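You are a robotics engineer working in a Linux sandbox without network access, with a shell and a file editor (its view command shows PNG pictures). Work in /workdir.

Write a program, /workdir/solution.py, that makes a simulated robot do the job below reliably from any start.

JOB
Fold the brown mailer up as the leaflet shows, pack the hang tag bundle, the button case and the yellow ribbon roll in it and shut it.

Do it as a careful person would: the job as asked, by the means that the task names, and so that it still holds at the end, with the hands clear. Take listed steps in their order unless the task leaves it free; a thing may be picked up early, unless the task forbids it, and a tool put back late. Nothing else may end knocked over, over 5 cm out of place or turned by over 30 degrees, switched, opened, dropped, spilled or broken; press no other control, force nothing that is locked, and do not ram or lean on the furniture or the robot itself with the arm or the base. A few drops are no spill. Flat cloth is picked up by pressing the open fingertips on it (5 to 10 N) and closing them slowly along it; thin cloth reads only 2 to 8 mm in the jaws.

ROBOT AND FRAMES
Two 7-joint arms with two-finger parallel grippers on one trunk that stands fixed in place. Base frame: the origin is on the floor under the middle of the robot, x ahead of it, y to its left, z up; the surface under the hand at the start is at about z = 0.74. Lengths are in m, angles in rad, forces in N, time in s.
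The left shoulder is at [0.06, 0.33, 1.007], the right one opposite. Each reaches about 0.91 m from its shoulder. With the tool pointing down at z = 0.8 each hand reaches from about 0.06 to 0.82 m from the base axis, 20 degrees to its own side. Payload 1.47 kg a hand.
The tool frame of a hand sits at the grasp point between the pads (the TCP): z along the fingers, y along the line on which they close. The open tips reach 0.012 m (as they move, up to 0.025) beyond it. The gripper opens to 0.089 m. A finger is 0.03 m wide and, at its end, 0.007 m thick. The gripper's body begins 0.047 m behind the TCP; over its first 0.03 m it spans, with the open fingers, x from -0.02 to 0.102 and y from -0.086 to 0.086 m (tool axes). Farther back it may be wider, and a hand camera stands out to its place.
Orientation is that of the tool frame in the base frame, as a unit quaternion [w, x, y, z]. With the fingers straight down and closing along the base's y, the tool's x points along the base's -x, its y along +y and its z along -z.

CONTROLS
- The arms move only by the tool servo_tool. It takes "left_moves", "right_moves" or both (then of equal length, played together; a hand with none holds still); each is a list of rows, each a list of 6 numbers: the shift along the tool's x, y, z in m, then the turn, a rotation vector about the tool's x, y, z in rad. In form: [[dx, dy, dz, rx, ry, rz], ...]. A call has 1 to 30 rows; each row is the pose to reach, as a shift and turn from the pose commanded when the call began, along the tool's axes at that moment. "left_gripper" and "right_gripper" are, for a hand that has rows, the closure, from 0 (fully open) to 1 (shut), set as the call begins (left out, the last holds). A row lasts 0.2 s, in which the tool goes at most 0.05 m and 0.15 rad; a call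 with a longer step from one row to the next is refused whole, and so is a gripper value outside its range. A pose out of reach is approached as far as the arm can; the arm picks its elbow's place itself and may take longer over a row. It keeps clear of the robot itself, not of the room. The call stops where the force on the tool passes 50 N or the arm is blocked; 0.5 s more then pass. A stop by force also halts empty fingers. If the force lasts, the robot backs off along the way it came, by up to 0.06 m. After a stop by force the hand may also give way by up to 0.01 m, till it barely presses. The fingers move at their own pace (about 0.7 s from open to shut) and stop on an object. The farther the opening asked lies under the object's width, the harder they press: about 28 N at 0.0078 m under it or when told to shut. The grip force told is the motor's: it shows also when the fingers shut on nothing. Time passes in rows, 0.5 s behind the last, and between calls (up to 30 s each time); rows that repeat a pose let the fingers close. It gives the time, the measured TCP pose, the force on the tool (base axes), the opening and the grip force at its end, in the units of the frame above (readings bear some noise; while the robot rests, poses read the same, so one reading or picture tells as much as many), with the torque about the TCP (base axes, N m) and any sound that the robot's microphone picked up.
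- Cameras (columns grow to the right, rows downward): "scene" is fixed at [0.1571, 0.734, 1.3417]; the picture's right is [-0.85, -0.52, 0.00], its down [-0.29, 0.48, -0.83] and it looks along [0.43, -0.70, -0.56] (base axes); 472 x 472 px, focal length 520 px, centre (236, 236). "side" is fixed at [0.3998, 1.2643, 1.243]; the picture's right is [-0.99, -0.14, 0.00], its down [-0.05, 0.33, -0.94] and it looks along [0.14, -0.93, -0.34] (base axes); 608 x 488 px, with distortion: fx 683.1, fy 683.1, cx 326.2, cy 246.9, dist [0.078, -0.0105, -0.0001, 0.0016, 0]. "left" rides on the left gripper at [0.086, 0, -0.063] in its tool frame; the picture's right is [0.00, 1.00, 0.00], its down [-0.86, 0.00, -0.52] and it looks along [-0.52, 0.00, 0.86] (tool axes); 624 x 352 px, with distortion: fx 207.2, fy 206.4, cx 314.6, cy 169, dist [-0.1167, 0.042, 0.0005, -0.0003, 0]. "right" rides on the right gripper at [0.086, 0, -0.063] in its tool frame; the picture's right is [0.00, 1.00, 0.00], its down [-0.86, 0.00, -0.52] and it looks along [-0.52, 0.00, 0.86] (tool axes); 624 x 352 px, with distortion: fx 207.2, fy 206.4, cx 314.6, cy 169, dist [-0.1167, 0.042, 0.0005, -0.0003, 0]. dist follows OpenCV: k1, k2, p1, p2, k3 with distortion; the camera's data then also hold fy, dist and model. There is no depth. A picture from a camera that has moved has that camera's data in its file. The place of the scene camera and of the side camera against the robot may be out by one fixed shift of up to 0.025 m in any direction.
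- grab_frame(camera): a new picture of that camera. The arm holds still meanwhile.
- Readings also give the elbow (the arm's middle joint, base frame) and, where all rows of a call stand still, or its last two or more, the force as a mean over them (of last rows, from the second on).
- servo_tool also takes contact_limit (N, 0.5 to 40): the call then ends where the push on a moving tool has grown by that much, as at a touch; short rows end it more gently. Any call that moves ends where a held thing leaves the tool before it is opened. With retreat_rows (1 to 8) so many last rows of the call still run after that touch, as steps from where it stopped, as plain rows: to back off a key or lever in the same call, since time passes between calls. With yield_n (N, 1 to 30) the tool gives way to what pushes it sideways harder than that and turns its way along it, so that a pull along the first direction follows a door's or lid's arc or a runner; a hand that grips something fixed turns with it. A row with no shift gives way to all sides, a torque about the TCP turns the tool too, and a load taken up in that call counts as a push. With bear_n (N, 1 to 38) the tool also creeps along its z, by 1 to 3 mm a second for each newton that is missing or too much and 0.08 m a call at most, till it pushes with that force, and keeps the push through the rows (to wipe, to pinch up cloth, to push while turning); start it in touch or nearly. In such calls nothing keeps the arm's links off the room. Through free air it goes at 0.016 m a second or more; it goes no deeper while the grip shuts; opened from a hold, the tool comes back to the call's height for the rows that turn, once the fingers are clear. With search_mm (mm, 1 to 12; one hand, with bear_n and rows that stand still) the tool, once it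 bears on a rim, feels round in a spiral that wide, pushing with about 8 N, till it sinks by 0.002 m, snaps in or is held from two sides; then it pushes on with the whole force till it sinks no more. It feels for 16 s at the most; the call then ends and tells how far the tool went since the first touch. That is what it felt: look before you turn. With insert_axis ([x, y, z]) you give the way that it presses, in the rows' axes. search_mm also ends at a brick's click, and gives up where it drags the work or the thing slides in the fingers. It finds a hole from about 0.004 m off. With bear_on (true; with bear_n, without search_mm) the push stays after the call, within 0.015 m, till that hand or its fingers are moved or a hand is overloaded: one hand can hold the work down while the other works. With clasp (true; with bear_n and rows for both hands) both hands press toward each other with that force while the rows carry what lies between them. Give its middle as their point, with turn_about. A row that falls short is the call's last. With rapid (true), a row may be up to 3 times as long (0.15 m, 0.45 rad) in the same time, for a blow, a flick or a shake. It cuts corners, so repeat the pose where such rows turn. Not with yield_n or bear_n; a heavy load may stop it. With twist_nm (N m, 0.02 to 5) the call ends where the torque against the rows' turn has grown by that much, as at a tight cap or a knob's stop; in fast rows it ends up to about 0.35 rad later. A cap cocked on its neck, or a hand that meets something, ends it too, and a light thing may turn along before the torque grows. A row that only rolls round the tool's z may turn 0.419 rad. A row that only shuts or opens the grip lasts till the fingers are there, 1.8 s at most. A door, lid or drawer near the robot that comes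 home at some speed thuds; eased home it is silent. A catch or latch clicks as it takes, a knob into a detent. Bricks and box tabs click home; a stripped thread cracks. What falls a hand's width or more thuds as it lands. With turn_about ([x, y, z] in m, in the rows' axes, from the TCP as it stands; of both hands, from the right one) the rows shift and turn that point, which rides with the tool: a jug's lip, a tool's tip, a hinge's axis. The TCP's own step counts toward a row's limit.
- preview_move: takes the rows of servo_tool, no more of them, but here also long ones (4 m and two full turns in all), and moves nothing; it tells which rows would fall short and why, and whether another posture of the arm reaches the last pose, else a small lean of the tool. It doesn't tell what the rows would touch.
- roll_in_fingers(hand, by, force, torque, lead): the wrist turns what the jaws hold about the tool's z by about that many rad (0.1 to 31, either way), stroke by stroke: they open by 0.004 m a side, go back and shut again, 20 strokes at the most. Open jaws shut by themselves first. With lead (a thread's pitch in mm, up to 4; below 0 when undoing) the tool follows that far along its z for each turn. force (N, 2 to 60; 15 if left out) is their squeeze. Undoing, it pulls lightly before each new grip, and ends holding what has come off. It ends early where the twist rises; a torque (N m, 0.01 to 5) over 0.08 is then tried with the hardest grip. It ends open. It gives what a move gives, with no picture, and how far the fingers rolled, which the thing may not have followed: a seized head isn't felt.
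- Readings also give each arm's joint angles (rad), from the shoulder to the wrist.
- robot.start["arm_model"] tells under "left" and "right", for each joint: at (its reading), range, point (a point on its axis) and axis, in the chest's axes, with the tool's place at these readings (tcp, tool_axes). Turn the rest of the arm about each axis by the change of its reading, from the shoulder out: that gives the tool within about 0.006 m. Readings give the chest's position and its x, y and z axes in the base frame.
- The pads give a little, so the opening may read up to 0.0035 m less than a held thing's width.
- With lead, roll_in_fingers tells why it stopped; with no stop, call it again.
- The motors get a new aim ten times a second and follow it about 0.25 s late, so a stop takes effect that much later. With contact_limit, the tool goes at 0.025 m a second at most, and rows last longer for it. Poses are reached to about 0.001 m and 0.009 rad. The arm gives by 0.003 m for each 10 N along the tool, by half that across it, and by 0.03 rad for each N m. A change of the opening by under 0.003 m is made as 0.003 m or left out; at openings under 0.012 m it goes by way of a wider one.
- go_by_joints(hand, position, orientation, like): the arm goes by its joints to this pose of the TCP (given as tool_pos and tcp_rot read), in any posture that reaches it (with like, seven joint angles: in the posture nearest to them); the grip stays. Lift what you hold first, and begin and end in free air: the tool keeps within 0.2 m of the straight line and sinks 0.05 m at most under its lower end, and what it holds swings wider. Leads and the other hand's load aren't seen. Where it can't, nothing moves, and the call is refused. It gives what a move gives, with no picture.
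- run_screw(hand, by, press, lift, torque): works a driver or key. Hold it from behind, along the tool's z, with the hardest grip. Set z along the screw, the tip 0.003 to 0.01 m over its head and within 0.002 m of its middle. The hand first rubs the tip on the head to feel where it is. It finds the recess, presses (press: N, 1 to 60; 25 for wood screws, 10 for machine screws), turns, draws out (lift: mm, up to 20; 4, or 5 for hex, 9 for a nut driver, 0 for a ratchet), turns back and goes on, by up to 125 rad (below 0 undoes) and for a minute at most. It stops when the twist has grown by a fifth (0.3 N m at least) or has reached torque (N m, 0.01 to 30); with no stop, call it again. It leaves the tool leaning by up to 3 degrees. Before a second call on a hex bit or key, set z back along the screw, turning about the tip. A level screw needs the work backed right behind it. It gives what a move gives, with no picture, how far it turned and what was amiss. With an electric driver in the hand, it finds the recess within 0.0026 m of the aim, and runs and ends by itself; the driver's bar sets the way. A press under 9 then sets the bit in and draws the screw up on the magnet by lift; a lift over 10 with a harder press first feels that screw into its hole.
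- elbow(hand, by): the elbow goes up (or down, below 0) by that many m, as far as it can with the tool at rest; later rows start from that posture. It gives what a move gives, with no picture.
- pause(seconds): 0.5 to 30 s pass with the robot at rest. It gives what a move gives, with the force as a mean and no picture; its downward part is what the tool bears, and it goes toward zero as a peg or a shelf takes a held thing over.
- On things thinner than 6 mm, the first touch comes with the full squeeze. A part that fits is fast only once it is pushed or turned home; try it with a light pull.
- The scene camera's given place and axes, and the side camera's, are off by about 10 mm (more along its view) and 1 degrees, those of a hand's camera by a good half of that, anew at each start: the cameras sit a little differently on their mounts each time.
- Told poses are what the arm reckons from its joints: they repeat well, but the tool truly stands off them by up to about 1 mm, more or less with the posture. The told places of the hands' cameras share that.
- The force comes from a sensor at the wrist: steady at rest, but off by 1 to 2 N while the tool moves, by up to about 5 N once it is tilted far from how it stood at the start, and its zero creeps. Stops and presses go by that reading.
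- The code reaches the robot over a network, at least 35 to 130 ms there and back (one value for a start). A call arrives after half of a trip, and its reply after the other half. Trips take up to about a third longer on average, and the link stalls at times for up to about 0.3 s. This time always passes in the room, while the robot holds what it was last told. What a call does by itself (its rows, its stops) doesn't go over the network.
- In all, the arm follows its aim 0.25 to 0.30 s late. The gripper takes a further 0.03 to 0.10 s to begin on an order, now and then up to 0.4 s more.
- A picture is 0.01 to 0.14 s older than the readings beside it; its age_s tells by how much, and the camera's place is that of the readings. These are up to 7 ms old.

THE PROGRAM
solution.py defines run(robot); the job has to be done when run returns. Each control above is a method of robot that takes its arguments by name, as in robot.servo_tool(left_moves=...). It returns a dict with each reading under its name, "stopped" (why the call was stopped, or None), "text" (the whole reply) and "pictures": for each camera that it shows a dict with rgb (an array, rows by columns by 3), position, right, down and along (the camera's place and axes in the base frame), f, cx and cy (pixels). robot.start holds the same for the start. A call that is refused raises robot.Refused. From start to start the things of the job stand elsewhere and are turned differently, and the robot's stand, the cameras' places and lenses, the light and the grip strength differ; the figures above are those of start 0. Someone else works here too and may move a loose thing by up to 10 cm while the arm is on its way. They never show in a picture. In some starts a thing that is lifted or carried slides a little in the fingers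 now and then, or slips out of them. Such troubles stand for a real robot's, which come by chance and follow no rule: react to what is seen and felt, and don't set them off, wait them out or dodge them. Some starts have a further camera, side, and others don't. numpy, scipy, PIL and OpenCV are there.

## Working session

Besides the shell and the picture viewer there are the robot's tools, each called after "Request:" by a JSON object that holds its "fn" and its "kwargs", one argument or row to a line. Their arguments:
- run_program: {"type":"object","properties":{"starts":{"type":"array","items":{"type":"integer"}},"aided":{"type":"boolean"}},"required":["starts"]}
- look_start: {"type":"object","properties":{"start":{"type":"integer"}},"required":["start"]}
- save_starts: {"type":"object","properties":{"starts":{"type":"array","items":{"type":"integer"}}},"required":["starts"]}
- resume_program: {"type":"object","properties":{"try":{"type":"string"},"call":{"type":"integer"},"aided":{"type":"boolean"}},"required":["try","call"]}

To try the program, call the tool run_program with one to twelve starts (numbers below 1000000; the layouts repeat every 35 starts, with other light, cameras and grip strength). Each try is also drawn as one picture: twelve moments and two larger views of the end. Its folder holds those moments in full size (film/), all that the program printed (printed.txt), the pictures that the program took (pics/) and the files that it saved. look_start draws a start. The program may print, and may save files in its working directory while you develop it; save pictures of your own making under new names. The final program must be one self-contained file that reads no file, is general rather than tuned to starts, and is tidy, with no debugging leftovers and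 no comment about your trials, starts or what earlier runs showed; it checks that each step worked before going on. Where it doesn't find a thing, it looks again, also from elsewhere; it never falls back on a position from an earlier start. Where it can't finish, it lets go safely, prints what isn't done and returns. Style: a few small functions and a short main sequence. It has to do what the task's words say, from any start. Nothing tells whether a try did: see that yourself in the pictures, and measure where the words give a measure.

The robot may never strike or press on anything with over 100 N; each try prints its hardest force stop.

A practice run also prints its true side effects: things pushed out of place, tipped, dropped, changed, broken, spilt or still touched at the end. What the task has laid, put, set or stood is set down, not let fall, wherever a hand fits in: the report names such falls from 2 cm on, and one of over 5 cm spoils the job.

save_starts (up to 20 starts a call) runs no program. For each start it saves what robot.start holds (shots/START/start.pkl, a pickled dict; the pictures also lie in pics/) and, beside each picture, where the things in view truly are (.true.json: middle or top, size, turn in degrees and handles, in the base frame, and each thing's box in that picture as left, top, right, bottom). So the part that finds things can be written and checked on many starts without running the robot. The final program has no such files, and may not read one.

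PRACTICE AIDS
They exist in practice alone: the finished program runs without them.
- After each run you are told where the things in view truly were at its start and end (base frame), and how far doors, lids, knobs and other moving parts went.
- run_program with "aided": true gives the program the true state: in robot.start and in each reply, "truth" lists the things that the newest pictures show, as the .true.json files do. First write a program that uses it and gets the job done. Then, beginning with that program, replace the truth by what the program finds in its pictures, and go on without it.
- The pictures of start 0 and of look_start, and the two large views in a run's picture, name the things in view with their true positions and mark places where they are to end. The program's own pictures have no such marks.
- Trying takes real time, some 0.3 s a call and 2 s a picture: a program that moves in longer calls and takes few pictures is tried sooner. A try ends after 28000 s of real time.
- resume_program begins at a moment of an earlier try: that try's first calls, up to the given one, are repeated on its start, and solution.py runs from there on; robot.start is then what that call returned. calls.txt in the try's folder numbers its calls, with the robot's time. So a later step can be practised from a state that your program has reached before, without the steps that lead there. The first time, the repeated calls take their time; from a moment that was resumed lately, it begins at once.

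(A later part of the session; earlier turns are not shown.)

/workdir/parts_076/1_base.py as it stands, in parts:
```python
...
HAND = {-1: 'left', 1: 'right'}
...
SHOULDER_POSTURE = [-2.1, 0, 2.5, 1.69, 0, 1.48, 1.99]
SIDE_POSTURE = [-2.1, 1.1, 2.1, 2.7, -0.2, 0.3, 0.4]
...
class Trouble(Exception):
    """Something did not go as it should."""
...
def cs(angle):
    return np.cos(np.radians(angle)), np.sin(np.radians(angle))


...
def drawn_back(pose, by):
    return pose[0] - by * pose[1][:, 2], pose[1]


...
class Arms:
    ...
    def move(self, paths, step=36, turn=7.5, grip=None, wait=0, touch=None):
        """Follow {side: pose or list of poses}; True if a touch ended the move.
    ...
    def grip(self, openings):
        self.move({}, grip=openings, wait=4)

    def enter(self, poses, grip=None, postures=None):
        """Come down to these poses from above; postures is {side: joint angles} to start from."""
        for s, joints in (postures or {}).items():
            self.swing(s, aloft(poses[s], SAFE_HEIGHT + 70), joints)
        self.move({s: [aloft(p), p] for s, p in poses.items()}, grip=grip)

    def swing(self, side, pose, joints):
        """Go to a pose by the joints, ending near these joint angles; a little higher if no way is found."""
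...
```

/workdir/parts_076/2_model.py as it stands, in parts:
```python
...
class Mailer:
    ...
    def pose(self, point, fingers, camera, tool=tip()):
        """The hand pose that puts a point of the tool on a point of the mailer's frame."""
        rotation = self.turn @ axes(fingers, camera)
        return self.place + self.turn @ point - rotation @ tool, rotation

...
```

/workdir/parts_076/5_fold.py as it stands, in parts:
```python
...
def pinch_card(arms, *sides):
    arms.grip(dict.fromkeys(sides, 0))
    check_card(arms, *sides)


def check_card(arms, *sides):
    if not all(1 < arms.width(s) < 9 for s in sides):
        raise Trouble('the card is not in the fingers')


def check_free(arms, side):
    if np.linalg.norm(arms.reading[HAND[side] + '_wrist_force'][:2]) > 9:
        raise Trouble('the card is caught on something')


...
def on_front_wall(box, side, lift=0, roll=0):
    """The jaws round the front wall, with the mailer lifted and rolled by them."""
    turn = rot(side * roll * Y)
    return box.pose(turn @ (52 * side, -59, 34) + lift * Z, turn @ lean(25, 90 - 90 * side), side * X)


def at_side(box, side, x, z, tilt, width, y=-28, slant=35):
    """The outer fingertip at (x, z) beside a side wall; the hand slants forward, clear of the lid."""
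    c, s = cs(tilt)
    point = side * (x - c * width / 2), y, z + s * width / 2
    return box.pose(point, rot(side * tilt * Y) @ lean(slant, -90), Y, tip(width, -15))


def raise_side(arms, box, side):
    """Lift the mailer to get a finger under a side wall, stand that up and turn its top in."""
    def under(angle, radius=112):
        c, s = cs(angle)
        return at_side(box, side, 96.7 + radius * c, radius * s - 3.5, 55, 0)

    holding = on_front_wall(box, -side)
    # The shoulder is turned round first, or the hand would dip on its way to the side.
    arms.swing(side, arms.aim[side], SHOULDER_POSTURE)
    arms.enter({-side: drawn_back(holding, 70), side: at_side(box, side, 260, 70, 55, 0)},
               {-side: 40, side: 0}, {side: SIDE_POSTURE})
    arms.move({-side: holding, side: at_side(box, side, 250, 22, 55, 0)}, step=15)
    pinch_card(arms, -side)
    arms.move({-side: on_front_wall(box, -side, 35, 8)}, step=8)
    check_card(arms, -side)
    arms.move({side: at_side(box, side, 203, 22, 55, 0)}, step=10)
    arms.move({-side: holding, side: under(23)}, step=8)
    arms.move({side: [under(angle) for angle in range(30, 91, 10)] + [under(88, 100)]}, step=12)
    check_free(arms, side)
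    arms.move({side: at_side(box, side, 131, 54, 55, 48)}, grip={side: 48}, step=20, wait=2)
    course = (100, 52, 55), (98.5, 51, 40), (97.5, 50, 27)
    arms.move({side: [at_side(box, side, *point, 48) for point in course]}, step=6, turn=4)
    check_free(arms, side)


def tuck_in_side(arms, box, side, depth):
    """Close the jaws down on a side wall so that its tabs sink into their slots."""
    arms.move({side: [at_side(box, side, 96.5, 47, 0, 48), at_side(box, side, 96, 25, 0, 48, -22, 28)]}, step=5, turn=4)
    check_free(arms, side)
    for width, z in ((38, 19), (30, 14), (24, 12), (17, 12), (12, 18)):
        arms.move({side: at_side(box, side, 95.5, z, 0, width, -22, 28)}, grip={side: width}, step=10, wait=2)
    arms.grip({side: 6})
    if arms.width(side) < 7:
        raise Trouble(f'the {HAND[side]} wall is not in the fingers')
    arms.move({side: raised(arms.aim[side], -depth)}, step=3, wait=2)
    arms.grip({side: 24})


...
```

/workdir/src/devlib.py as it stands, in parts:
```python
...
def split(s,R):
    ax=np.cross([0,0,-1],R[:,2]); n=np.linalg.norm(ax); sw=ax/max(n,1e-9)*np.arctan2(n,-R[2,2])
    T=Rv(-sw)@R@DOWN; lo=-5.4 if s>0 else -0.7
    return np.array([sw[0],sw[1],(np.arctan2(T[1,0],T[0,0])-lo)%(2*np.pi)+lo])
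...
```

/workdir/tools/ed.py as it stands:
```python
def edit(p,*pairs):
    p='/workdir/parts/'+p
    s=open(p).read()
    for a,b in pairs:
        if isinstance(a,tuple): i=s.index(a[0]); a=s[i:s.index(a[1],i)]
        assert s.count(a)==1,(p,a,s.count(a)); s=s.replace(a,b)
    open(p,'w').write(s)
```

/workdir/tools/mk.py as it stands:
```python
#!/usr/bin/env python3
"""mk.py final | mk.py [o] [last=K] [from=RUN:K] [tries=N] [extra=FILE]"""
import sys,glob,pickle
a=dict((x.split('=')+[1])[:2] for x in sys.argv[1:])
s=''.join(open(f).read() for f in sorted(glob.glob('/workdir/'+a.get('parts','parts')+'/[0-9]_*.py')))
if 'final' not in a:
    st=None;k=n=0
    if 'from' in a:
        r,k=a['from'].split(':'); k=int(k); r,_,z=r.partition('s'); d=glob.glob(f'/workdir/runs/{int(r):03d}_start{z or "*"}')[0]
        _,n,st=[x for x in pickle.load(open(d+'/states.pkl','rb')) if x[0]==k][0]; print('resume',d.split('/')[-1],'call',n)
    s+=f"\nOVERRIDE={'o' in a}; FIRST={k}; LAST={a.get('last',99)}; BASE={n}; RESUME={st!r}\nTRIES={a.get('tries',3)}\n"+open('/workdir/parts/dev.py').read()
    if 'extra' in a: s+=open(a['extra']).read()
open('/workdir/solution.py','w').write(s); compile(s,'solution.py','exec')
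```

```bash
cd /workdir; sed -n 60,140p runs/077_start1506/log.txt | cut -c1-190; cat parts/4_things.py
```

```text
#291 centre:887 r[-17 -60  38]F[ 0.6 -0.2 -0.4]w3 m[-10  -1]y-8t0 eLB86 eLF80 Lo12 Ri95 Rt84
#292 centre:888 r[-17 -60  39]F[ 0.5 -0.2 -0.2]w30 m[-10  -2]y-8t0 eLB86 eLF80 Lo12 Ri95 Rt84
   swing left [-0.2 -0.   0.5  1.7  0.   1.5  1.9] 676.9
   swing left [-0.2 -0.   0.5  1.7  0.   1.5  1.9] 681.2
  look (500,26,-90) o0.95 err[ 0.  -0.3]0.3 Rt90/84 Li90/40 Ri90/95 eLB90/86 eLF90/80
   swing left [ 1.2 -0.  -0.8  1.7 -0.   1.5  1.9] 685.8
   swing left [-2.2  1.2  2.1  2.7 -0.2  0.5  0.4] 691.0
#302 raise_side:1056 l[-267  -15   74]F[-0.2  0.  -0.6]w0 r[ 82 -59  97]F[ 0.6  0.2 -0.9]w40 m[0 0]y-0t0 Li40 Lt57 Ri95 Rt84
#303 raise_side:1058 l[-256  -16   27]F[-0.2  0.1 -0.3]w0 r[ 52 -59  34]F[ 0.2 -0.1 -0.5]w40 m[0 0]y-0t0 Li40 Lt57 Ri95 Rt84
#304 pinch_card:894 l[-256  -16   27]F[-0.3  0.2 -0.4]w0 r[ 52 -59  34]F[ 0.1 -0.  -0.5]w3 m[0 1]y-0t0 Li40 Lt57 Ri95 Rt84
#305 raise_side:1060 l[-257  -16   27]F[-0.1  0.  -0.3]w0 r[ 56 -59  61]F[ 0.3  0.1 -0.8]w3 m[0 1]y-0t8 Li40 Lt57 Ri95 Rt84
#306 raise_side:1062 l[-210  -16   27]F[-0.2  0.1 -0.6]w0 r[ 56 -59  61]F[ 0.2  0.1 -1.2]w3 m[0 1]y-0t8 eLF80 Li40 Lo12 Lt57 Ri95 Rt84
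#307 raise_side:1063 l[-206  -16   45]F[-0.3  0.3 -0.4]w0 r[ 52 -59  34]F[ 0.2  0.2 -1.1]w3 m[0 1]y-0t0 eLF80 Li40 Lo12 Lt57 Ri95 Rt84
#308 raise_side:1064 l[-107  -16  101]F[-0.2  0.  -0.4]w0 r[ 52 -59  34]F[ 0.3 -0.2 -1.1]w3 m[0 1]y-0t0 eLB86 eLF80 Li40 Lt57 Ri95 Rt84
#309 raise_side:1066 l[-124  -15   81]F[-2.  -0.2  8.8]w46 r[ 52 -59  34]F[ 0.1 -0.  -1.2]w3 m[0 1]y-0t0 eLB86 eLF80 Li43 Lo-1 Lt38 Ri95 Rt84
#310 raise_side:1068 l[-80 -16  69]F[-0.  -0.9  0.1]w47 r[ 52 -59  34]F[ 0.2  0.1 -1.4]w3 m[0 1]y-0t0 eLB86 eLF82 Li40 Lo11 Ri95 Rt84
#311 tuck_in_side:1074 l[-71  -8  33]F[-0.1 -0.3 -0.1]w47 r[ 52 -59  34]F[ 0.3  0.3 -1.7]w3 m[0 1]y-0t0 eLB86 Li40 Lo11 Lt57 Ri95 Rt84
#312 tuck_in_side:1077 l[-76  -9  27]F[-0.2 -0.3 -0.3]w37 r[ 52 -59  34]F[ 0.2 -0.  -1.6]w3 m[0 1]y-0t0 eLB86 Li40 Lo11 Lt57 Ri95 Rt84
#313 tuck_in_side:1077 l[-80  -9  21]F[-0.4 -0.7  0.2]w29 r[ 52 -59  34]F[ 0.2  0.6 -1.6]w3 m[0 1]y-0t0 eLB86 Li40 Lo9 Lt57 Ri95 Rt84
#314 tuck_in_side:1077 l[-83  -9  19]F[-0.3 -0.5  0. ]w24 r[ 52 -59  34]F[ 0.1  0.2 -1.5]w3 m[0 1]y-0t0 eLB86 Li40 Lo7 Lt57 Ri95 Rt84
#315 tuck_in_side:1077 l[-87  -9  19]F[-0.2 -0.3 -0.1]w17 r[ 52 -59  34]F[ 0.2  0.4 -1.3]w3 m[0 1]y-0t0 eLB86 Li38 Lo8 Lt54 Ri95 Rt84
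#316 tuck_in_side:1077 l[-90  -9  25]F[-0.2 -0.4 -0.1]w12 r[ 52 -59  34]F[ 0.1  0.3 -1.2]w3 m[0 1]y-0t0 eLB86 Li37 Lo10 Lt53 Ri95 Rt84
#317 tuck_in_side:1078 l[-90  -9  25]F[-0.2 -0.4 -0.1]w6 r[ 52 -59  34]F[ 0.2  0.3 -1.3]w3 m[0 1]y-0t0 eLB86 Li37 Lo11 Lt53 Ri95 Rt84
  #317 TROUBLE the left wall is not in the fingers
#318 let_go:261 l[-90  -9  25]F[-0.3 -0.3 -0.3]w22 r[ 52 -59  33]F[ 0.2  0.5 -0.9]w18 m[0 1]y-0t0 eLB86 Li36 Lo11 Lt50 Ri95 Rt84
#319 let_go:265 l[-90 -42  87]F[-0.2 -0.2  0. ]w22 r[ 82 -59  97]F[ 0.1  0.1 -1. ]w18 m[0 1]y-0t0 eLB86 Li36 Lo11 Ri95 Rt84
   swing left [ 0.  -0.   0.3  1.7  0.   1.5  1.9] 734.1
   swing left [ 0.  -0.   0.3  1.7  0.   1.5  1.9] 738.4
  look (501,26,-90) o0.94 err[-0.3  0.4]0.4 Rt90/84 Li84/36 Ri90/95 eLB90/86
   swing left [ 1.3 -0.  -0.9  1.7 -0.   1.5  1.9] 745.8
   swing left [-2.2  1.2  2.1  2.7 -0.2  0.5  0.4] 751.1
#329 raise_side:1056 l[-267  -16   76]F[-0.5  0.1 -0.6]w0 r[ 82 -60  98]F[ 0.   0.3 -0.5]w39 m[0 0]y-0t0 Li36 Lt50 Ri95 Rt84
#330 raise_side:1058 l[-257  -16   28]F[-0.6 -0.1 -0.4]w0 r[ 52 -59  35]F[ 0.2  0.7 -0.3]w39 m[0 0]y-0t0 Li36 Lt50 Ri95 Rt84
#331 pinch_card:894 l[-257  -16   28]F[-0.5  0.  -0.6]w0 r[ 52 -60  34]F[ 0.   0.5 -0.6]w3 m[0 0]y-0t0 Li36 Lt50 Ri95 Rt84
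#332 raise_side:1060 l[-257  -16   28]F[-0.6  0.  -0.5]w0 r[ 56 -59  61]F[-0.1  0.4 -1.8]w3 m[0 0]y-0t8 Li36 Lt50 Ri95 Rt84
#333 raise_side:1062 l[-210  -16   28]F[-0.5  0.3 -0.7]w0 r[ 56 -59  61]F[-0.1  0.3 -1.8]w3 m[0 0]y-0t8 Li36 Lo12 Lt50 Ri95 Rt84
#334 raise_side:1063 l[-207  -16   46]F[-0.5  0.2 -0.7]w0 r[ 52 -59  34]F[ 0.2  0.6 -1.4]w3 m[-1  0]y-0t0 Li36 Lo12 Lt50 Ri95 Rt84
#335 raise_side:1064 l[-107  -16  102]F[-0.7  0.1 -0.5]w0 r[ 52 -59  34]F[ 0.   0.5 -1.4]w3 m[0 0]y-0t0 eLB86 Li36 Lt50 Ri95 Rt84
#336 raise_side:1066 l[-125  -16   82]F[-2.2 -0.6  8.2]w47 r[ 52 -59  34]F[ 0.2  0.4 -1.8]w3 m[0 0]y-0t0 eLB86 Li41 Lo-0 Lt39 Ri95 Rt84
#337 raise_side:1068 l[-80 -15  70]F[-0.9  0.3 -0.7]w48 r[ 52 -59  34]F[ 0.2  0.7 -1.5]w3 m[-1  0]y-0t0 eLB86 Li40 Lo11 Ri95 Rt84
#338 tuck_in_side:1074 l[-71  -9  33]F[-0.3 -0.5 -0.3]w48 r[ 52 -59  34]F[-0.1  0.3 -1.3]w3 m[0 0]y-0t0 eLB86 Li40 Lo11 Lt57 Ri95 Rt84
#339 tuck_in_side:1077 l[-76  -9  27]F[-0.4 -0.1 -0.3]w38 r[ 52 -59  34]F[-0.1  0.3 -1.3]w3 m[0 0]y-0t0 eLB86 Li40 Lo11 Lt57 Ri95 Rt84
#340 tuck_in_side:1077 l[-80  -9  22]F[-0.5 -0.5 -0.3]w30 r[ 52 -59  34]F[-0.1  0.5 -1.5]w3 m[0 0]y-0t0 eLB86 Li40 Lo9 Lt57 Ri95 Rt84
#341 tuck_in_side:1077 l[-84  -9  20]F[-0.2 -0.3 -0.3]w24 r[ 52 -59  34]F[-0.1  0.4 -1.4]w3 m[0 0]y-0t0 eLB86 Li40 Lo7 Lt56 Ri95 Rt84
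#342 tuck_in_side:1077 l[-87  -8  20]F[-0.3 -0.3 -0.4]w17 r[ 52 -59  34]F[-0.1  0.3 -1.4]w3 m[0 0]y-0t0 eLB86 Li38 Lo7 Lt55 Ri95 Rt84
#343 tuck_in_side:1077 l[-90  -9  26]F[-0.4 -0.4 -0.1]w12 r[ 52 -59  34]F[-0.3  0.4 -1.5]w3 m[0 0]y-0t0 eLB86 Li38 Lo10 Lt54 Ri95 Rt84
#344 tuck_in_side:1078 l[-90  -9  26]F[-0.4 -0.2 -0.2]w6 r[ 52 -59  34]F[-0.2  0.4 -1.1]w3 m[0 0]y-0t0 eLB86 Li38 Lo11 Lt54 Ri95 Rt84
  #344 TROUBLE the left wall is not in the fingers
#345 let_go:261 l[-90  -9  26]F[-0.3 -0.1 -0.2]w22 r[ 52 -59  33]F[ 0.   0.4 -0.9]w18 m[0 0]y-0t0 eLB86 Li36 Lo11 Lt51 Ri95 Rt84
#346 let_go:265 l[-90 -42  88]F[-0.2 -0.3 -0.3]w22 r[ 82 -59  97]F[ 0.1  0.3 -0.9]w18 m[0 0]y-0t0 eLB86 Li36 Lo11 Ri95 Rt84
   swing left [ 0.1 -0.   0.2  1.7  0.   1.5  1.9] 794.7
  look (501,26,-89) o0.94 err[0.1 0.2]0.5 Rt90/84 Li83/36 Ri90/95 eLB90/86
#353 let_go:261 m[0 0]y-1t0 eLB86 Li36 Ri95 Rt84
end real 759
# ------------------------------------------------------- handling the things

MIDDLE = 25
PIVOT = 55 * Y


def is_flat(box):
    return box.folds['front wall'] < 20


def thing_pose(place, azimuth, tilt, width, height):
    """The jaws round a thing, with their lowest corner at a height."""
    rotation = axes(lean(tilt, azimuth), heading(azimuth))
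    return place + (height + 15 * abs(cs(tilt)[1])) * Z - rotation @ tip(width), rotation


def best_grip(job, name):
    """(side, azimuth, tilt) for picking a thing up: upright and square where the arm reaches."""
    width, (place, yaw) = THINGS[name][0], whereabouts(job, name)
    hands = HAND if is_flat(job.box) else [1 if place[1] < job.box.place[1] else -1]
    skews = dict.fromkeys(range(0, 180, 20), 0) if name == 'yellow ribbon roll' else {
        skew: 2 * abs(skew) for skew in (0, 14, -14, 28, -28)}
    options = []
    for s, (skew, cost), flip, tilt in product(hands, skews.items(), (0, 180), (10, -10, -20, -30, -45)):
        outward = bearing(place - shoulder(s))
        azimuth = wrap(yaw + skew + flip, outward + 25 * s)
        reach = np.linalg.norm(stretch(s, thing_pose(place, azimuth, tilt, width, 0)))
        if abs(azimuth - outward - 25 * s) < 115 and reach < 685:
            cost += 10 - tilt + np.linalg.norm(place - shoulder(s)) / 15 + abs(azimuth - 100 * s) / 30
            options.append((cost, s, azimuth, tilt))
    if not options:
        raise Trouble(f'the {name} is out of reach')
    return min(options)[1:]


def search(job, name):
    """Look for a thing from one place after another."""
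    job.arms.withdraw(job.box.place)
    for x, y, s in product((0, 110, -90), (140, 460), HAND):
        place = np.array([np.clip(job.edge + 170, 450, 520) + x, -s * y, 330])
        job.arms.move({s: (place, axes(-Z, -s * Y))})
        found = job.view(s).find_thing(name, job.edge)
        job.arms.withdraw(job.box.place)
        if found:
            return found
    raise Trouble(f'the {name} is nowhere to be seen')


def whereabouts(job, name):
    job.things[name] = job.things.get(name) or search(job, name)
    return job.things[name]


def spot_again(job, side, name, place, yaw, distance):
    """Look at a thing under the hand, which should still be near this place."""
    found = job.things[name] = job.view(side).find_thing(name, job.edge)
    turned = 0 if not found or name == 'yellow ribbon roll' else wrap(found[1] - yaw, 0, 180)
    if not found or np.linalg.norm(found[0] - place) > distance or abs(turned) > 15:
        raise Trouble(f'the {name} is not where it was')
    return found[0], turned


def pick_up(job, name):
    """Look at a thing from close by, take it and lift it a little; gives the grip."""
    arms, width = job.arms, THINGS[name][0]
    place, yaw = whereabouts(job, name)
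    s, azimuth, tilt = best_grip(job, name)
    arms.enter({s: thing_pose(place, azimuth, tilt, width, 100)}, grip={s: OPEN})
    place, turned = spot_again(job, s, name, place, yaw, 25)
    low = thing_pose(place, azimuth + turned, tilt, width, 2.5)
    arms.move({s: [raised(low, 50), raised(low, 28)]})
    spot_again(job, s, name, place, yaw + turned, 12)
    job.things[name] = None
    if arms.move({s: low}, step=4, touch=6):
        raise Trouble(f'something is in the way of the {name}')
    arms.grip({s: width - 7})
    arms.move({s: raised(low, 30)}, step=15)
    check_held(arms, s, name)
    return s, azimuth + turned, tilt


def check_held(arms, side, name):
    if not -5 < arms.width(side) - THINGS[name][0] < 6:
        raise Trouble(f'the {name} is not in the fingers')


def set_down(arms, side, name, floor):
    """Lower the held thing till it touches, at most to the pose floor, and let it go."""
    check_held(arms, side, name)
    if not arms.move({side: floor}, step=2, touch=3.5):
        raise Trouble(f'nothing took the weight of the {name}')
    arms.grip({side: THINGS[name][0] + 14})


def turning_spot(edge):
    return np.array([np.clip(500, edge + 80, edge + 170), MIDDLE, 0])


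def room_left(job, place):
    """How far a place is from where the mailer and the hands at work will be."""
    sweep = np.linspace(job.box.place + job.box.turn @ PIVOT, turning_spot(job.edge), 9)
    from_blank = np.linalg.norm(sweep - place, axis=1).min() - 305
    return min(abs(place[1] - MIDDLE) - 400, from_blank if is_flat(job.box) else 99)


def park(job, name):
    """Put a thing down at the side, out of the way and within easy reach."""
    arms, width = job.arms, THINGS[name][0]
    s, azimuth, tilt = pick_up(job, name)
    others = [found[0] for found in job.things.values() if found]
    spots = [np.array([x, MIDDLE - y * s, 0])
             for x, y in product(np.arange(job.edge + 60, min(job.edge + 350, 690), 10), (415, 440, 465))]

    def merit(spot):
        clearance = min([130] + [np.linalg.norm(spot - other) for other in others])
        return clearance + 10 * min(0, room_left(job, spot)) - (abs(spot[0] - 500) + abs(spot[1])) / 20

    spot = max(spots, key=merit)
    azimuth = wrap(azimuth, bearing(spot - shoulder(s)))
    over = thing_pose(spot, np.clip(azimuth, -125, 125), tilt, width, 32)
    arms.move({s: [over, raised(over, -20)]}, step=20)
    set_down(arms, s, name, raised(over, -37))
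    arms.move({s: raised(over, 70)})
    job.things[name] = job.view(s).find_thing(name, job.edge)


def clear_table(job):
    """Move the things out of the way of the folding."""
    for _ in range(4 * len(THINGS)):
        in_way = [name for name in THINGS if room_left(job, whereabouts(job, name)[0]) < -12]
        if not in_way:
            return
        try:
            park(job, max(in_way, key=lambda name: abs(job.things[name][0][1] - MIDDLE)))
        except Trouble:
            job.arms.let_go()
        job.arms.withdraw(job.box.place)
    raise Trouble('the things could not be moved aside')


def bring_to_hand(job, name):
    """Move a thing that lies far out or close to the mailer, which is slid away from it first."""
    beside = whereabouts(job, name)[0][1] - MIDDLE
    centre(job, MIDDLE + np.copysign(max(0, 260 - abs(beside)), -beside))
    if abs(beside) < 260 or best_grip(job, name)[2] < 0:
        park(job, name)
        job.arms.withdraw(job.box.place)
        centre(job)


def lay_in(job, name):
    """Carry a thing into the mailer from the side and set it on what is there, clear of the tuck flap's place."""
    arms, box, width = job.arms, job.box, THINGS[name][0]
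    s, _, tilt = pick_up(job, name)

    def over(x, y, height, turn=0):
        return thing_pose(box.place + box.turn @ (x, y, 0), box.yaw - 90 - turn, tilt, width, height)

    arms.move({s: over(260 * s, -25, 33, 25 * s)}, step=25)
    check_held(arms, s, name)
    arms.move({s: [over(215 * s, -18, 84, 12 * s), over(130 * s, -10, 84), over(0, -4, 82)]}, step=28)
    check_held(arms, s, name)
    arms.move({s: over(0, 8, 23 + THING_HEIGHT * len(job.packed))}, step=18)
    set_down(arms, s, name, over(0, 8, -3))
    arms.move({s: [over(0, -8, 80), over(60 * s, -40, 120), over(220 * s, -60, 140, 50 * s)]})


def is_packed(job, name, views):
    height = 3 + THING_HEIGHT * (len(job.packed) + 1)
    finds = [view.find_thing(name, job.edge, height) for view in views]
    return any((abs(job.box.turn.T @ (found[0] - job.box.place))[:2] < (70, 48)).all() for found in finds if found)


def pack(job):
    """Stack the things in the mailer and see each one lying there."""
    for name in THINGS:
        for _ in range(2 * TRIES):
            try:
                bring_to_hand(job, name)
                lay_in(job, name)
            except Trouble:
                job.arms.let_go()
            if is_packed(job, name, job.look()):
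                job.packed.append(name)
                break
        else:
            raise Trouble(f'the {name} did not get into the mailer')
```

```bash
cd /workdir; awk '/== 9 roll the left/{p=1} /== 10/{p=0} p' runs/053_start30/log.txt | cut -c1-170 | head -32; python3 - <<'EOF'
import re,glob,numpy as np,collections
W=collections.defaultdict(list)
for f in sorted(glob.glob('runs/0[56]*/log.txt')):
    L=[l for l in open(f).read().split('\n') if l.startswith('#')]
    run=[]
    for l in L+['#0 x']:
        if 'tuck_in_side' in l: run.append(l)
        else:
            if len(run)==9:
                for k,x in enumerate(run):
                    H={h:(list(map(int,p.split())),list(map(float,F.split())),int(w)) for h,p,F,w in re.findall(r' ([lr])\[([-\d ]+)\]F\[([-\d. ]+)\]w(\d+)',x)}
                    h='l' if ('l' in H and abs(H['l'][0][1]+9)<6 and H['l'][0][0]<-60) else 'r'
                    W[k].append((H[h][2],H[h][1][2],np.hypot(*H[h][1][:2])))
            run=[]
for k,v in W.items():
    v=np.array(v); print(k,len(v),*[np.percentile(v[:,i],(0,5,50,95,100)).round(1) for i in range(3)])
EOF
```

```text
== 9 roll the left wall in after call 372 clock 731.3 real 1272
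   swing left [-2.3  1.2  2.1  2.7 -0.2  0.5  0.3] 737.2
#374 raise_side:971 l[-267  -15   74]F[1.3 1.5 1.4]w0 r[ 81 -59  98]F[-0.2  0.3 -0.2]w40 m[20  0]y-6t0 B88 F90
#375 raise_side:973 l[-257  -16   26]F[1.  1.6 1.6]w0 r[ 51 -58  34]F[-0.3  0.1 -0.7]w40 m[20  0]y-6t0 B88 F90
#376 pinch_card:811 l[-257  -16   27]F[1.1 1.6 1.7]w0 r[ 51 -58  33]F[-0.1 -0.2 -0.3]w3 m[15  1]y0t0 B89 F90
#377 raise_side:975 l[-257  -16   27]F[1.  1.7 1.5]w0 r[ 55 -60  61]F[-0.3  0.4 -1.7]w3 m[16  0]y0t8 B89 F90
#378 raise_side:977 l[-209  -16   27]F[1.3 0.9 1.3]w0 r[ 56 -60  61]F[-0.2  0.3 -1.6]w3 m[16  0]y-0t8 B89 F90
#379 raise_side:978 l[-207  -15   44]F[1.3 1.5 0.2]w0 r[ 52 -59  34]F[0.1 0.5 0. ]w3 m[16  0]y-0t1 B89 F90 Li6 Lo14 Lt7
#380 raise_side:979 l[-107  -15  101]F[0.4 1.2 2. ]w0 r[ 52 -59  33]F[ 0.5 -0.  -1.2]w3 m[16  0]y-0t0 F90 eLF89 Li5 Lo75 Lt6
#381 raise_side:981 l[-124  -16   78]F[0.1 0.8 1.4]w47 r[ 52 -59  34]F[ 0.6  0.8 -0.9]w3 m[16  0]y-0t0 F90 eLF88 Li4 Lo74 Lt4
#382 raise_side:982 l[-80 -15  69]F[-1.   1.   3.8]w47 r[ 52 -59  33]F[ 2.5 -0.4 -1.9]w3 m[16  0]y0t0 F90 eLB90 eLF90 Li11 Lo90 Lt63
#383 tuck_in_side:989 l[-71  -9  33]F[1.  0.3 1.6]w48 r[ 51 -59  33]F[-1.2  0.1 -1.9]w3 m[15  0]y0t0 F90 eLB90 eLF90 Li50 Lo90 Lt99
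#384 tuck_in_side:992 l[-74  -9  27]F[ 3.4 -0.2  2.8]w38 r[ 51 -59  34]F[-2.4  0.4 -1.5]w3 m[15  0]y0t0 F90 eLB90 eLF90 Li60 Lo90 Lt99
#385 tuck_in_side:992 l[-73  -9  26]F[ 8.2 -0.4  8.6]w31 r[ 49 -59  34]F[-6.5  1.7 -2.2]w3 m[12  0]y1t0 F90 eLB90 eLF90 Li61 Lo90 Lt99
#386 tuck_in_side:992 l[-73  -9  26]F[11.6 -1.1 10.7]w27 r[ 48 -59  34]F[-8.5  1.5 -3.8]w3 m[11  0]y1t0 F90 eLB90 eLF90 Li63 Lo89 Lt98
#387 tuck_in_side:992 l[-76 -10  26]F[12.5 -1.1  9. ]w22 r[ 45 -60  33]F[-12.5   1.6  -4.6]w3 m[ 8 -1]y1t0 F90 eLB90 eLF90 Li77 Lo89 Lt88
#388 tuck_in_side:992 l[-80 -10  28]F[12.2 -2.1  4.4]w15 r[ 45 -60  34]F[-12.8   2.4  -4.8]w3 m[ 8 -1]y1t0 F90 eLB90 eLF90 Li100 Lo89 Lt73
#389 tuck_in_side:993 l[-81 -10  28]F[10.8 -0.2  4.7]w10 r[ 45 -60  35]F[-11.2   1.5  -2.3]w3 m[ 9 -1]y1t0 F90 eLB90 eLF90 Li109 Lo90 Lt71
   heard click, click
#390 tuck_in_side:994 l[-81  -9  23]F[ 8.7 -3.2 17.2]w10 r[ 46 -60  35]F[-11.4   1.9  -3.3]w3 m[ 9 -1]y1t0 F90 eLB90 eLF90 Li100 Lo90 Lt80
#391 tuck_in_side:995 l[-77  -9  23]F[-0.5  0.3  0. ]w24 r[ 52 -59  35]F[0.1 0.1 0.8]w3 m[16  1]y-0t0 F90 eLB90 eLF90 Li99 Lo90 Lt80
#392 press_side_home:1002 l[-86 -39  92]F[ 6.1  2.1 -4.1]w25 r[ 45 -60  39]F[-7.8 -1.9  6.2]w3 m[ 1 -2]y1t8 F90 eLB90 eLF90 Li99 Lo90 Lt81
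#393 press_side_home:1003 l[-88  10  77]F[-0.6  1.1  1.2]w0 r[ 51 -58  36]F[-2.4  0.3  4.8]w3 m[9 1]y1t5 F90 eLB90 eLF90 Li99 Lo90 Lt81
#394 press_side_home:1005 l[-88   9  62]F[-0.8  0.5  2.6]w0 r[ 53 -59  32]F[ 1.1  0.3 -2.8]w3 m[14  0]y0t1 F90 eLB90 eLF90 Li99 Lo90 Lt81
#395 press_side_home:1006 l[-100  -50  105]F[-0.2  0.6 -0.3]w0 r[ 52 -59  34]F[-0.2 -0.2 -1.6]w3 m[13  0]y0t1 F90 eLF90 Li99 Lo90 Lt81
#396 roll_side:1032 l[-100  -50  105]F[-0.2  0.6 -0.4]w0 r[ 52 -59  33]F[-0.1 -0.2 -0.7]w30 m[13  0]y0t0 F90 eLF90 Li99 Lo90 Lt81
#397 roll_side:1033 l[-100  -50  105]F[-0.2  0.2 -0.2]w0 r[ 81 -59  97]F[-0.6 -1.  -1.1]w30 m[13  0]y0t0 F90 eLF90 Li99 Lo90 Lt81
   swing left [ 0.2 -0.   0.1  1.7  0.   1.5  1.9] 793.7
  look (500,14,-89) o0.95 err[0.  0.9]0.2 Lt89/81 Li90/99
0 123 [ 5.  44.3 48.  48.  67. ] [-11.3  -0.6   1.6   6.8  20.4] [ 0.1  0.2  1.  16.3 30.5]
1 123 [ 6.  35.1 38.  38.9 68. ] [-12.8  -0.4   1.4   8.8  24.7] [ 0.1  0.4  1.  15.1 22. ]
2 123 [ 6. 27. 30. 31. 69.] [-12.6  -0.6   1.3  13.5  27.7] [ 0.1  0.2  0.9 13.3 18.8]
3 123 [ 6.  22.1 26.  27.  69. ] [-12.3  -0.5   3.9  15.8  28.6] [ 0.1  0.3  1.6 11.5 19.3]
4 123 [ 6. 16. 21. 24. 70.] [-11.8  -0.5   4.6  15.3  36.2] [ 0.1  0.3  1.6  9.2 20.7]
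5 123 [10.  12.  14.  27.9 70. ] [-2.5 -1.2 -0.2  9.8 25.1] [ 0.   0.2  0.9  7.7 21.5]
6 123 [ 5.   6.  10.  27.2 69. ] [-3.  -2.  -0.5  8.8 25. ] [ 0.   0.2  1.1  7.3 21.8]
7 123 [ 4.   6.  10.  27.2 74. ] [-0.3  8.6 15.3 24.1 48.6] [ 0.9  1.7  4.9 10.1 20.8]
8 123 [ 3. 22. 24. 24. 68.] [-1.7 -1.  -0.1  1.4 47.8] [ 0.1  0.1  0.6  5.1 11.2]
```

```bash
cd /workdir/tools; python3 - <<'EOF'
from ed import edit
old=open('/workdir/parts/5_fold.py').read()
a=old.index('def raise_side(arms, box, side):'); b=old.index('    course = (100, 52, 55)')
new='''def under_side(box, side, angle, radius):
    """Shut fingers under a side wall at an angle."""
    c, s = cs(angle)
    return at_side(box, side, 96.7 + radius * c, radius * s - 3.5, 55, 0)


def get_under_side(arms, box, side, angle, radius):
    """Lift the mailer by its front wall and set it down again with a finger under a side wall."""
    holding = on_front_wall(box, -side)
    # The shoulder is turned round first, or the hand would dip on its way to the side.
    arms.swing(side, arms.aim[side], SHOULDER_POSTURE)
    arms.enter({-side: drawn_back(holding, 70), side: at_side(box, side, 260, 70, 55, 0)},
               {-side: 40, side: 0}, {side: SIDE_POSTURE})
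    arms.move({-side: holding, side: at_side(box, side, 250, 22, 55, 0)}, step=15)
    pinch_card(arms, -side)
    arms.move({-side: on_front_wall(box, -side, 35, 8)}, step=8)
    check_card(arms, -side)
    arms.move({side: at_side(box, side, 91 + radius, 22, 55, 0)}, step=10)
    arms.move({-side: holding, side: under_side(box, side, angle, radius)}, step=8)
    if arms.pose(-side)[0][2] > holding[0][2] + 2.2:
        raise Trouble('the mailer has slipped in the fingers')


def raise_side(arms, box, side):
    """Stand a side wall up and turn its top in; one that is curled already is lifted nearer to its crease."""
    if box.folds[HAND[side] + ' wall top'] + box.folds[HAND[side] + ' inner wall'] > 30:
        get_under_side(arms, box, side, 33, 50)
        arms.move({side: at_side(box, side, 125, 34, 55, 48)}, grip={side: 48}, step=8, wait=2)
    else:
        get_under_side(arms, box, side, 23, 112)
        sweep = [under_side(box, side, angle, 112) for angle in range(30, 91, 10)]
        arms.move({side: sweep + [under_side(box, side, 88, 100)]}, step=12)
        check_free(arms, side)
        arms.move({side: at_side(box, side, 131, 54, 55, 48)}, grip={side: 48}, step=20, wait=2)
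'''
edit('5_fold.py',(old[a:b],new),
("""grip={side: width}, step=10, wait=2)
    arms.grip({side: 6})
""","""grip={side: width}, step=10, wait=2)
        if arms.width(side) > width + 12:
            raise Trouble(f'the jaws are jammed on the {HAND[side]} wall')
    arms.grip({side: 6})
"""))
EOF
cat > x_int.py <<'EOF'

_tuck=tuck_in_side; _K=[0]
def tuck_in_side(arms, box, side, depth):
    k=STAGES[_K[0]] if _K[0]<len(STAGES) else None; _K[0]+=1
    if k is None: return _tuck(arms, box, side, depth)
    if k>0: arms.move({side: [at_side(box, side, 96.5, 47, 0, 48), at_side(box, side, 96, 25, 0, 48, -22, 28)]}, step=5, turn=4)
    for width, z in ((38, 19), (30, 14), (24, 12), (17, 12), (12, 18))[:max(0,k-1)]:
        arms.move({side: at_side(box, side, 95.5, z, 0, width, -22, 28)}, grip={side: width}, step=10, wait=2)
    raise Trouble(f'TEST stage {k}')
EOF
(cat x_1506.py x_int.py; echo "STAGES=[0,3,6]") > x_t.py; python3 mk.py extra=x_t.py last=9 tries=5
```

```text
(no output)
```

Request:
{"fn": "resume_program", "kwargs": {
  "try": "076_start1506",
  "call": 229,
  "aided": true
}}

```text
start 1506: the program ran to its end; ended at 776 s after 106 calls; force stops 1, the hardest at 61 N; side effects: none; picture: runs/079_start1506/film.png
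truly, at the start (base frame, m): brown mailer middle [0.49, 0.096, 0.741], turned -88.0 degrees; hang tag bundle middle [0.676, -0.099, 0.748], turned -88.0 degrees; brown mailer inside top [0.494, 0.096, 0.743], turned -88.0 degrees; button case middle [0.617, 0.485, 0.748], turned 126.0 degrees; yellow ribbon roll middle [0.568, -0.155, 0.748], turned 45.0 degrees; brown mailer right inner wall middle [0.496, -0.098, 0.741], turned to 0.0 degrees (shut 90.0, open 0.0); brown mailer right wall top middle [0.495, -0.064, 0.741], turned to 0.0 degrees (shut 90.0, open 0.0); brown mailer right outer wall middle [0.494, -0.029, 0.741], turned to -0.0 degrees (shut 90.0, open 0.0); brown mailer right front ear middle [0.404, -0.023, 0.741], turned to -0.0 degrees (shut 90.0, open 0.0); brown mailer left front ear middle [0.397, 0.209, 0.741], turned to -0.0 degrees (shut 90.0, open 0.0); brown mailer right back ear middle [0.582, -0.018, 0.741], turned to 0.0 degrees (shut 90.0, open 0.0); brown mailer left inner wall middle [0.484, 0.29, 0.741], turned to 0.0 degrees (shut 90.0, open 0.0); brown mailer left wall top middle [0.485, 0.256, 0.741], turned to 0.0 degrees (shut 90.0, open 0.0); brown mailer left outer wall middle [0.486, 0.221, 0.741], turned to -0.0 degrees (shut 90.0, open 0.0); brown mailer front wall middle [0.4, 0.093, 0.741], turned to 0.0 degrees (shut 90.0, open 0.0); brown mailer left back ear middle [0.576, 0.215, 0.741], turned to 0.0 degrees (shut 90.0, open 0.0)
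truly, at the end (base frame, m): brown mailer middle [0.518, 0.083, 0.802], turned -96.0 degrees; hang tag bundle middle [0.635, -0.395, 0.748], turned -87.0 degrees; brown mailer inside top [0.519, 0.083, 0.797], turned -96.0 degrees; button case middle [0.617, 0.485, 0.748], turned 126.0 degrees; yellow ribbon roll middle [0.504, -0.39, 0.748], turned 45.0 degrees; brown mailer left front ear middle [0.557, 0.17, 0.833], turned to 88.9 degrees (shut 90.0, open 0.0); brown mailer front wall middle [0.55, 0.08, 0.859], turned to 91.2 degrees (shut 90.0, open 0.0); brown mailer left outer wall middle [0.554, 0.193, 0.801], turned to 52.0 degrees (shut 90.0, open 0.0); brown mailer left wall top middle [0.584, 0.208, 0.8], turned to 56.1 degrees (shut 90.0, open 0.0); brown mailer left inner wall middle [0.597, 0.177, 0.8], turned to 47.7 degrees (shut 90.0, open 0.0); brown mailer right outer wall middle [0.54, -0.013, 0.801], turned to 89.6 degrees (shut 90.0, open 0.0); brown mailer right wall top middle [0.572, -0.013, 0.8], turned to 83.9 degrees (shut 90.0, open 0.0); brown mailer left back ear middle [0.556, 0.171, 0.768], turned to 87.4 degrees (shut 90.0, open 0.0); brown mailer right lid wing middle [0.627, -0.034, 0.742], turned to 1.2 degrees (shut 90.0, open 0.0); brown mailer left lid wing middle [0.648, 0.176, 0.742], turned to 1.2 degrees (shut 90.0, open 0.0); brown mailer back wall middle [0.548, 0.08, 0.742], turned to 90.7 degrees (shut 90.0, open 0.0)
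truly, parts that move: brown mailer right inner wall turns from 90 (shut) to 0 (open) degrees: 0 at the start, 0 to 95.4 on the way, 95.4 at the end; brown mailer right wall top turns from 90 (shut) to 0 (open) degrees: 0 at the start, 0 to 84.4 on the way, 83.9 at the end; brown mailer right outer wall turns from 90 (shut) to 0 (open) degrees: -0 at the start, -0 to 89.6 on the way, 89.6 at the end; brown mailer right front ear turns from 90 (shut) to 0 (open) degrees: -0 at the start, -0 to -0 on the way, -0 at the end; brown mailer left front ear turns from 90 (shut) to 0 (open) degrees: -0 at the start, -0 to 90.1 on the way, 88.9 at the end; brown mailer right back ear turns from 90 (shut) to 0 (open) degrees: 0 at the start, 0 to 89.5 on the way, 89.5 at the end; brown mailer left inner wall turns from 90 (shut) to 0 (open) degrees: 0 at the start, 0 to 95.3 on the way, 47.7 at the end; brown mailer left wall top turns from 90 (shut) to 0 (open) degrees: 0 at the start, 0 to 99.5 on the way, 56.1 at the end
  #240 TROUBLE TEST stage 0
  #271 TROUBLE TEST stage 3
  #305 TROUBLE TEST stage 6
  #308 TROUBLE a move was cut short: stopped in row 9 (left hand): the force on the tool passed its limit at 61 N (the readings are from after the stop); the commanded pose is now the measured one
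  #316 TROUBLE a move was cut short: out of reach
  #326 TROUBLE the card is not in the fingers
Gave up: the card is not in the fingers. Not done: roll the left wall in; pack the things; fold the tuck flap; fold the wings in; shut the lid.
```

```bash
cd /workdir; grep -v swing runs/079_start1506/log.txt | sed 's/ Ri95 Rt84//' | cut -c1-175 | sed -n '9,84p'
```

```text
#239 raise_side:1080 l[-124  -16   78]F[-1.   0.  -0.5]w47 r[ 52 -60  34]F[ 1.1 -0.  -0.9]w3 m[-1  0]y-0t0 Li4 Lo84 Lt4
#240 raise_side:1082 l[-81 -16  69]F[-2.8 -0.2  1.5]w48 r[ 52 -60  34]F[ 2.1 -0.6 -1.6]w3 m[ 0 -1]y0t0 Li10 Lo90 Lt71
  #240 TROUBLE TEST stage 0
#241 let_go:261 l[-80 -17  71]F[-0.4 -0.7  1.3]w64 r[ 52 -60  34]F[-0.  -0.1 -0.7]w18 m[16  1]y1t0 Li6 Lo90 Lt61
#242 let_go:265 l[-107  -57  122]F[-0.4  0.  -0.7]w64 r[ 82 -60  96]F[ 0.1 -0.  -1. ]w18 m[64  5]y11t0 Lo50 Lt33
  look (517,-38,-78) o0.96 err[ 0.3 -1. ]0.1 Li13/2 Rt90/84 Lt25/33 Ri90/95 F91/90
#249 centre:884 r[ -1 -58  81]F[0.3 0.  0. ]w34 m[-1  0]y-0t0 eLB86 Li2
#250 centre:885 r[  0 -59  38]F[0.3 0.  0.3]w34 m[-1  0]y-0t0 eLB86 Lt33
#251 pinch_card:894 r[  0 -60  38]F[ 0.4 -0.4  0.4]w3 m[-1  0]y0t0 eLB86 Lt33
#252 centre:887 r[-77 -63  39]F[0.4 0.  0.3]w3 m[-65  -5]y-12t0 eLB86 Lt33
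#253 centre:888 r[-77 -62  39]F[ 0.4 -0.5 -0.4]w30 m[-67  -4]y-12t0 eLB86 Lt33
  look (499,26,-90) o0.95 err[ 0.  -0.6]0.5 Li11/1 Rt90/84 Lt24/33 Ri90/95 eLB90/86
#261 get_under_side:1058 l[-266  -16   75]F[-0.3 -0.2 -0.6]w0 r[ 82 -60  98]F[ 0.   0.  -0.6]w40 m[-1  0]y-0t0 Li1 Lt33
#262 get_under_side:1060 l[-257  -16   27]F[-0.2 -0.2 -0.6]w0 r[ 52 -60  34]F[ 0.2 -0.  -0.5]w40 m[-1  0]y-0t0 Li1 Lt33
#263 pinch_card:894 l[-257  -16   28]F[-0.2 -0.1 -0.4]w0 r[ 52 -60  34]F[ 0.2 -0.  -0.5]w3 m[-1 -1]y1t0 Li1 Lt33
#264 get_under_side:1062 l[-257  -16   28]F[-0.3 -0.1 -0.5]w0 r[ 56 -60  61]F[ 0.1  0.2 -1.6]w3 m[ 0 -1]y0t8 Lt33
#265 get_under_side:1064 l[-148  -16   27]F[-0.4 -0.2 -0.4]w0 r[ 56 -60  61]F[ 0.   0.1 -1.7]w3 m[-1 -1]y0t8 eLB86 Li1 Lt33
#266 get_under_side:1065 l[-146  -15   29]F[-0.1  0.  -0.6]w0 r[ 52 -60  35]F[ 0.6 -0.  -1.3]w3 m[-1 -1]y0t0 eLB86 Li1 Lt33
#267 raise_side:1074 l[-118  -15   59]F[-0.9  0.  -0.5]w48 r[ 51 -60  34]F[ 0.6  0.3 -1. ]w3 m[-1 -1]y0t0 Li1 Lo84 Lt33
#268 raise_side:1082 l[-80 -16  70]F[-1.9 -0.5  0.9]w48 r[ 52 -60  34]F[ 1.9 -0.1 -1.6]w3 m[-1 -1]y0t0 Lo90 Lt71
#269 tuck_in_side:1475 l[-72  -9  33]F[ 0.3 -1.2  1.8]w48 r[ 51 -60  34]F[ 0.2  0.2 -1.8]w3 m[-1 -1]y0t0 Li35 Lo90 Lt100
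#270 tuck_in_side:1477 l[-77  -9  27]F[ 1.  -0.1  1.6]w38 r[ 51 -60  34]F[-0.7 -0.1 -2.3]w3 m[-1 -1]y0t0 Li46 Lo90 Lt100
#271 tuck_in_side:1477 l[-81  -8  22]F[0.  0.1 1.9]w30 r[ 52 -60  34]F[ 0.   0.3 -2.5]w3 m[-1 -1]y0t0 Li58 Lo90 Lt99
  #271 TROUBLE TEST stage 3
#272 let_go:261 l[-80  -9  23]F[ 0.3 -0.1  1.1]w46 r[ 51 -60  34]F[ 0.2  0.3 -0.4]w18 m[-3 -1]y0t0 Li49 Lo89 Lt98
#273 let_go:265 l[-81 -42  84]F[-0.3 -0.5  0.2]w46 r[ 82 -60  97]F[ 0.   0.  -0.9]w18 m[ 12 -24]y7t0 eLB87 Li32 Lo65 Lt69
  look (475,14,-82) o0.94 err[-0.3  0.1]-0.2 Li42/27 Rt90/84 Lt55/57 Ri90/95 eLB90/86
#280 centre:884 r[  0 -60  80]F[ 0.9 -0.4  0. ]w34 m[0 0]y-0t0 eLB86 Li27
#281 centre:885 r[  0 -60  38]F[ 0.7 -0.8 -0.2]w34 m[0 0]y-0t0 eLB86 Li27
#282 pinch_card:894 r[  0 -60  38]F[ 0.4 -0.2  0.2]w3 m[ 0 -1]y0t0 eLB86 Li27
#283 centre:887 r[-16 -33  39]F[ 0.9 -0.  -0.2]w3 m[-9 26]y-8t0 eLB86 Li27
#284 centre:888 r[-16 -33  39]F[ 0.7 -0.1 -0.2]w30 m[-9 26]y-8t0 eLB86 Li27
  look (500,26,-90) o0.95 err[ 0.6 -0.3]0.3 Li42/27 Rt90/84 Ri90/95 eLB90/86
#292 get_under_side:1058 l[-267  -15   75]F[-0.2  0.  -0.5]w0 r[ 82 -60  98]F[ 0.2  0.1 -0.4]w40 m[ 0 -1]y-0t0 Li27
#293 get_under_side:1060 l[-257  -16   27]F[-0.3  0.  -0.5]w0 r[ 52 -60  34]F[-0.1  0.1 -0.4]w40 m[ 0 -1]y-0t0
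#294 pinch_card:894 l[-257  -16   27]F[-0.2  0.  -0.5]w0 r[ 52 -60  34]F[ 0.1  0.2 -1. ]w3 m[ 0 -1]y0t0
#295 get_under_side:1062 l[-257  -16   27]F[-0.2  0.  -0.4]w0 r[ 56 -60  62]F[ 0.6  0.4 -1.3]w3 m[ 0 -1]y0t8
#296 get_under_side:1064 l[-149  -15   27]F[-0.3  0.  -0.5]w0 r[ 56 -60  62]F[ 0.3  0.4 -1.2]w3 m[ 0 -1]y0t8 eLB86 Li27
#297 get_under_side:1065 l[-146  -15   29]F[-0.2  0.1 -0.4]w0 r[ 52 -59  34]F[ 0.2  0.6 -1.3]w3 m[0 0]y0t0 eLB86 Li27
#298 raise_side:1074 l[-119  -16   60]F[-0.6  0.   0. ]w48 r[ 52 -60  35]F[ 0.4  0.2 -1.2]w3 m[ 0 -1]y0t0 eLB88 Li27 Lo68
#299 raise_side:1082 l[-81 -15  69]F[-1.4 -0.2 -0.7]w48 r[ 52 -60  35]F[ 0.4  0.5 -1.5]w3 m[ 0 -1]y0t0 Li28 Lo86 Lt62
#300 tuck_in_side:1475 l[-72  -9  32]F[-0.4 -0.5  1. ]w48 r[ 52 -60  34]F[ 0.1  0.2 -1.4]w3 m[ 0 -1]y0t0 Lo89 Lt95
#301 tuck_in_side:1477 l[-77  -9  26]F[ 0.9 -0.6  0.8]w38 r[ 52 -61  34]F[-0.7  0.  -1.6]w3 m[ 0 -2]y0t0 Li49 Lo90 Lt98
#302 tuck_in_side:1477 l[-81  -8  21]F[-0.1  0.   2. ]w28 r[ 52 -60  34]F[ 0.1  0.2 -2. ]w3 m[ 1 -1]y0t0 Li60 Lo90 Lt99
#303 tuck_in_side:1477 l[-82  -9  21]F[1.5 0.5 3.8]w26 r[ 52 -60  34]F[-0.2 -0.2 -2.7]w3 m[ 0 -1]y0t0 Li63 Lo89 Lt98
#304 tuck_in_side:1477 l[-85  -9  22]F[2.6 0.4 5.4]w23 r[ 51 -60  34]F[-2.7  0.4 -4.3]w3 m[-1 -1]y0t0 Li76 Lo89 Lt89
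#305 tuck_in_side:1477 l[-88  -8  25]F[2.5 0.1 0.6]w17 r[ 50 -60  35]F[-2.5 -0.4 -2.4]w3 m[-1 -1]y0t0 Li95 Lo89 Lt76
  #305 TROUBLE TEST stage 6
#306 let_go:261 l[-89  -9  25]F[ 0.9 -0.7 -0.5]w32 r[ 51 -59  35]F[-1.2  0.5  0.7]w18 m[-4 -1]y0t0 Li83 Lo88 Lt78
#307 let_go:265 l[-85 -41  88]F[7.2 0.6 0. ]w34 r[ 77 -62  97]F[-7.3 -0.9 -1.9]w19 m[  0 -31]y7t15 Li83 Lo89 Lt84
   ! servo_tool stopped in row 9 (left hand): the force on the tool passed its limit at 61 N (the readings are from after the stop); the commanded pose is now the measured one
  #308 TROUBLE a move was cut short: stopped in row 9 (left hand): the force on the tool passed its limit at 61 N (the readings are from after the stop); the commanded pose is
   heard thud
  look (578,79,-96) o0.77 err[59.6 -6.3]0.2 F87/90 Lo57/51 Lt17/56 Li45/48 Ri90/95 Rt90/84 eLB90/86 B-33/89
   ! servo_tool None right hand out of reach, approached as far as the arm can: row 7 (row 7: the arm would meet the other arm; short by 0.018 m and 0.017 rad)
  #316 TROUBLE a move was cut short: out of reach
#316 centre:884 m[  0 -60]y-0t89 B89 F90 eLB86 Li48 Lo51 Lt56 Ri95 Ro90 Rt84
#317 let_go:261 m[  0 -60]y-0t89 B89 F90 eLB86 Li48 Lo51 Lt56 Ri95 Ro90 Rt84
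  look (578,77,-97) o0.74 err[59.9 -7.6]-0.3 F85/90 Lt-8/56 Lo61/51 Li68/48 Rt90/84 Ri90/95 eLB90/86
#324 centre:884 r[ -3 -61  91]F[ 0.5 -1.6 14.6]w40 m[ -1 -66]y0t84 B90 F91 eLB87 Li48 Lo51 Lt56
#325 centre:885 r[ -7 -48  77]F[11.3 -5.9 46.5]w46 m[ -4 -60]y1t90 B90 F91 eLB87 Li48 Lo55 Lt56
#326 pinch_card:894 r[ -8 -47  77]F[ 9.6 -4.1 44.3]w46 m[ -4 -60]y1t90 B90 F91 eLB87 Li48 Lo55 Lt56
  #326 TROUBLE the card is not in the fingers
#327 let_go:261 r[ -8 -53  75]F[ 7.5 -8.1 38. ]w70 m[ -4 -57]y1t93 B91 F91 Li48 Lo55 Lt56
#328 let_go:265 r[  0 -59 114]F[ 1.3 -0.8  1.6]w62 m[  2 -61]y1t91 B91 F91 eLB88 Li48 Lo52 Lt56
  look (576,77,-96) o0.74 err[57.8 -6. ]-0.4 F90/91 Lo44/52 Lt89/56 Li90/48 Rt90/84 Ri90/95
#334 let_go:261 m[  0 -58]y0t91 eLB87 Li48 Lo52 Lt56 Ri95 Ro90 Rt84
end real 544
```

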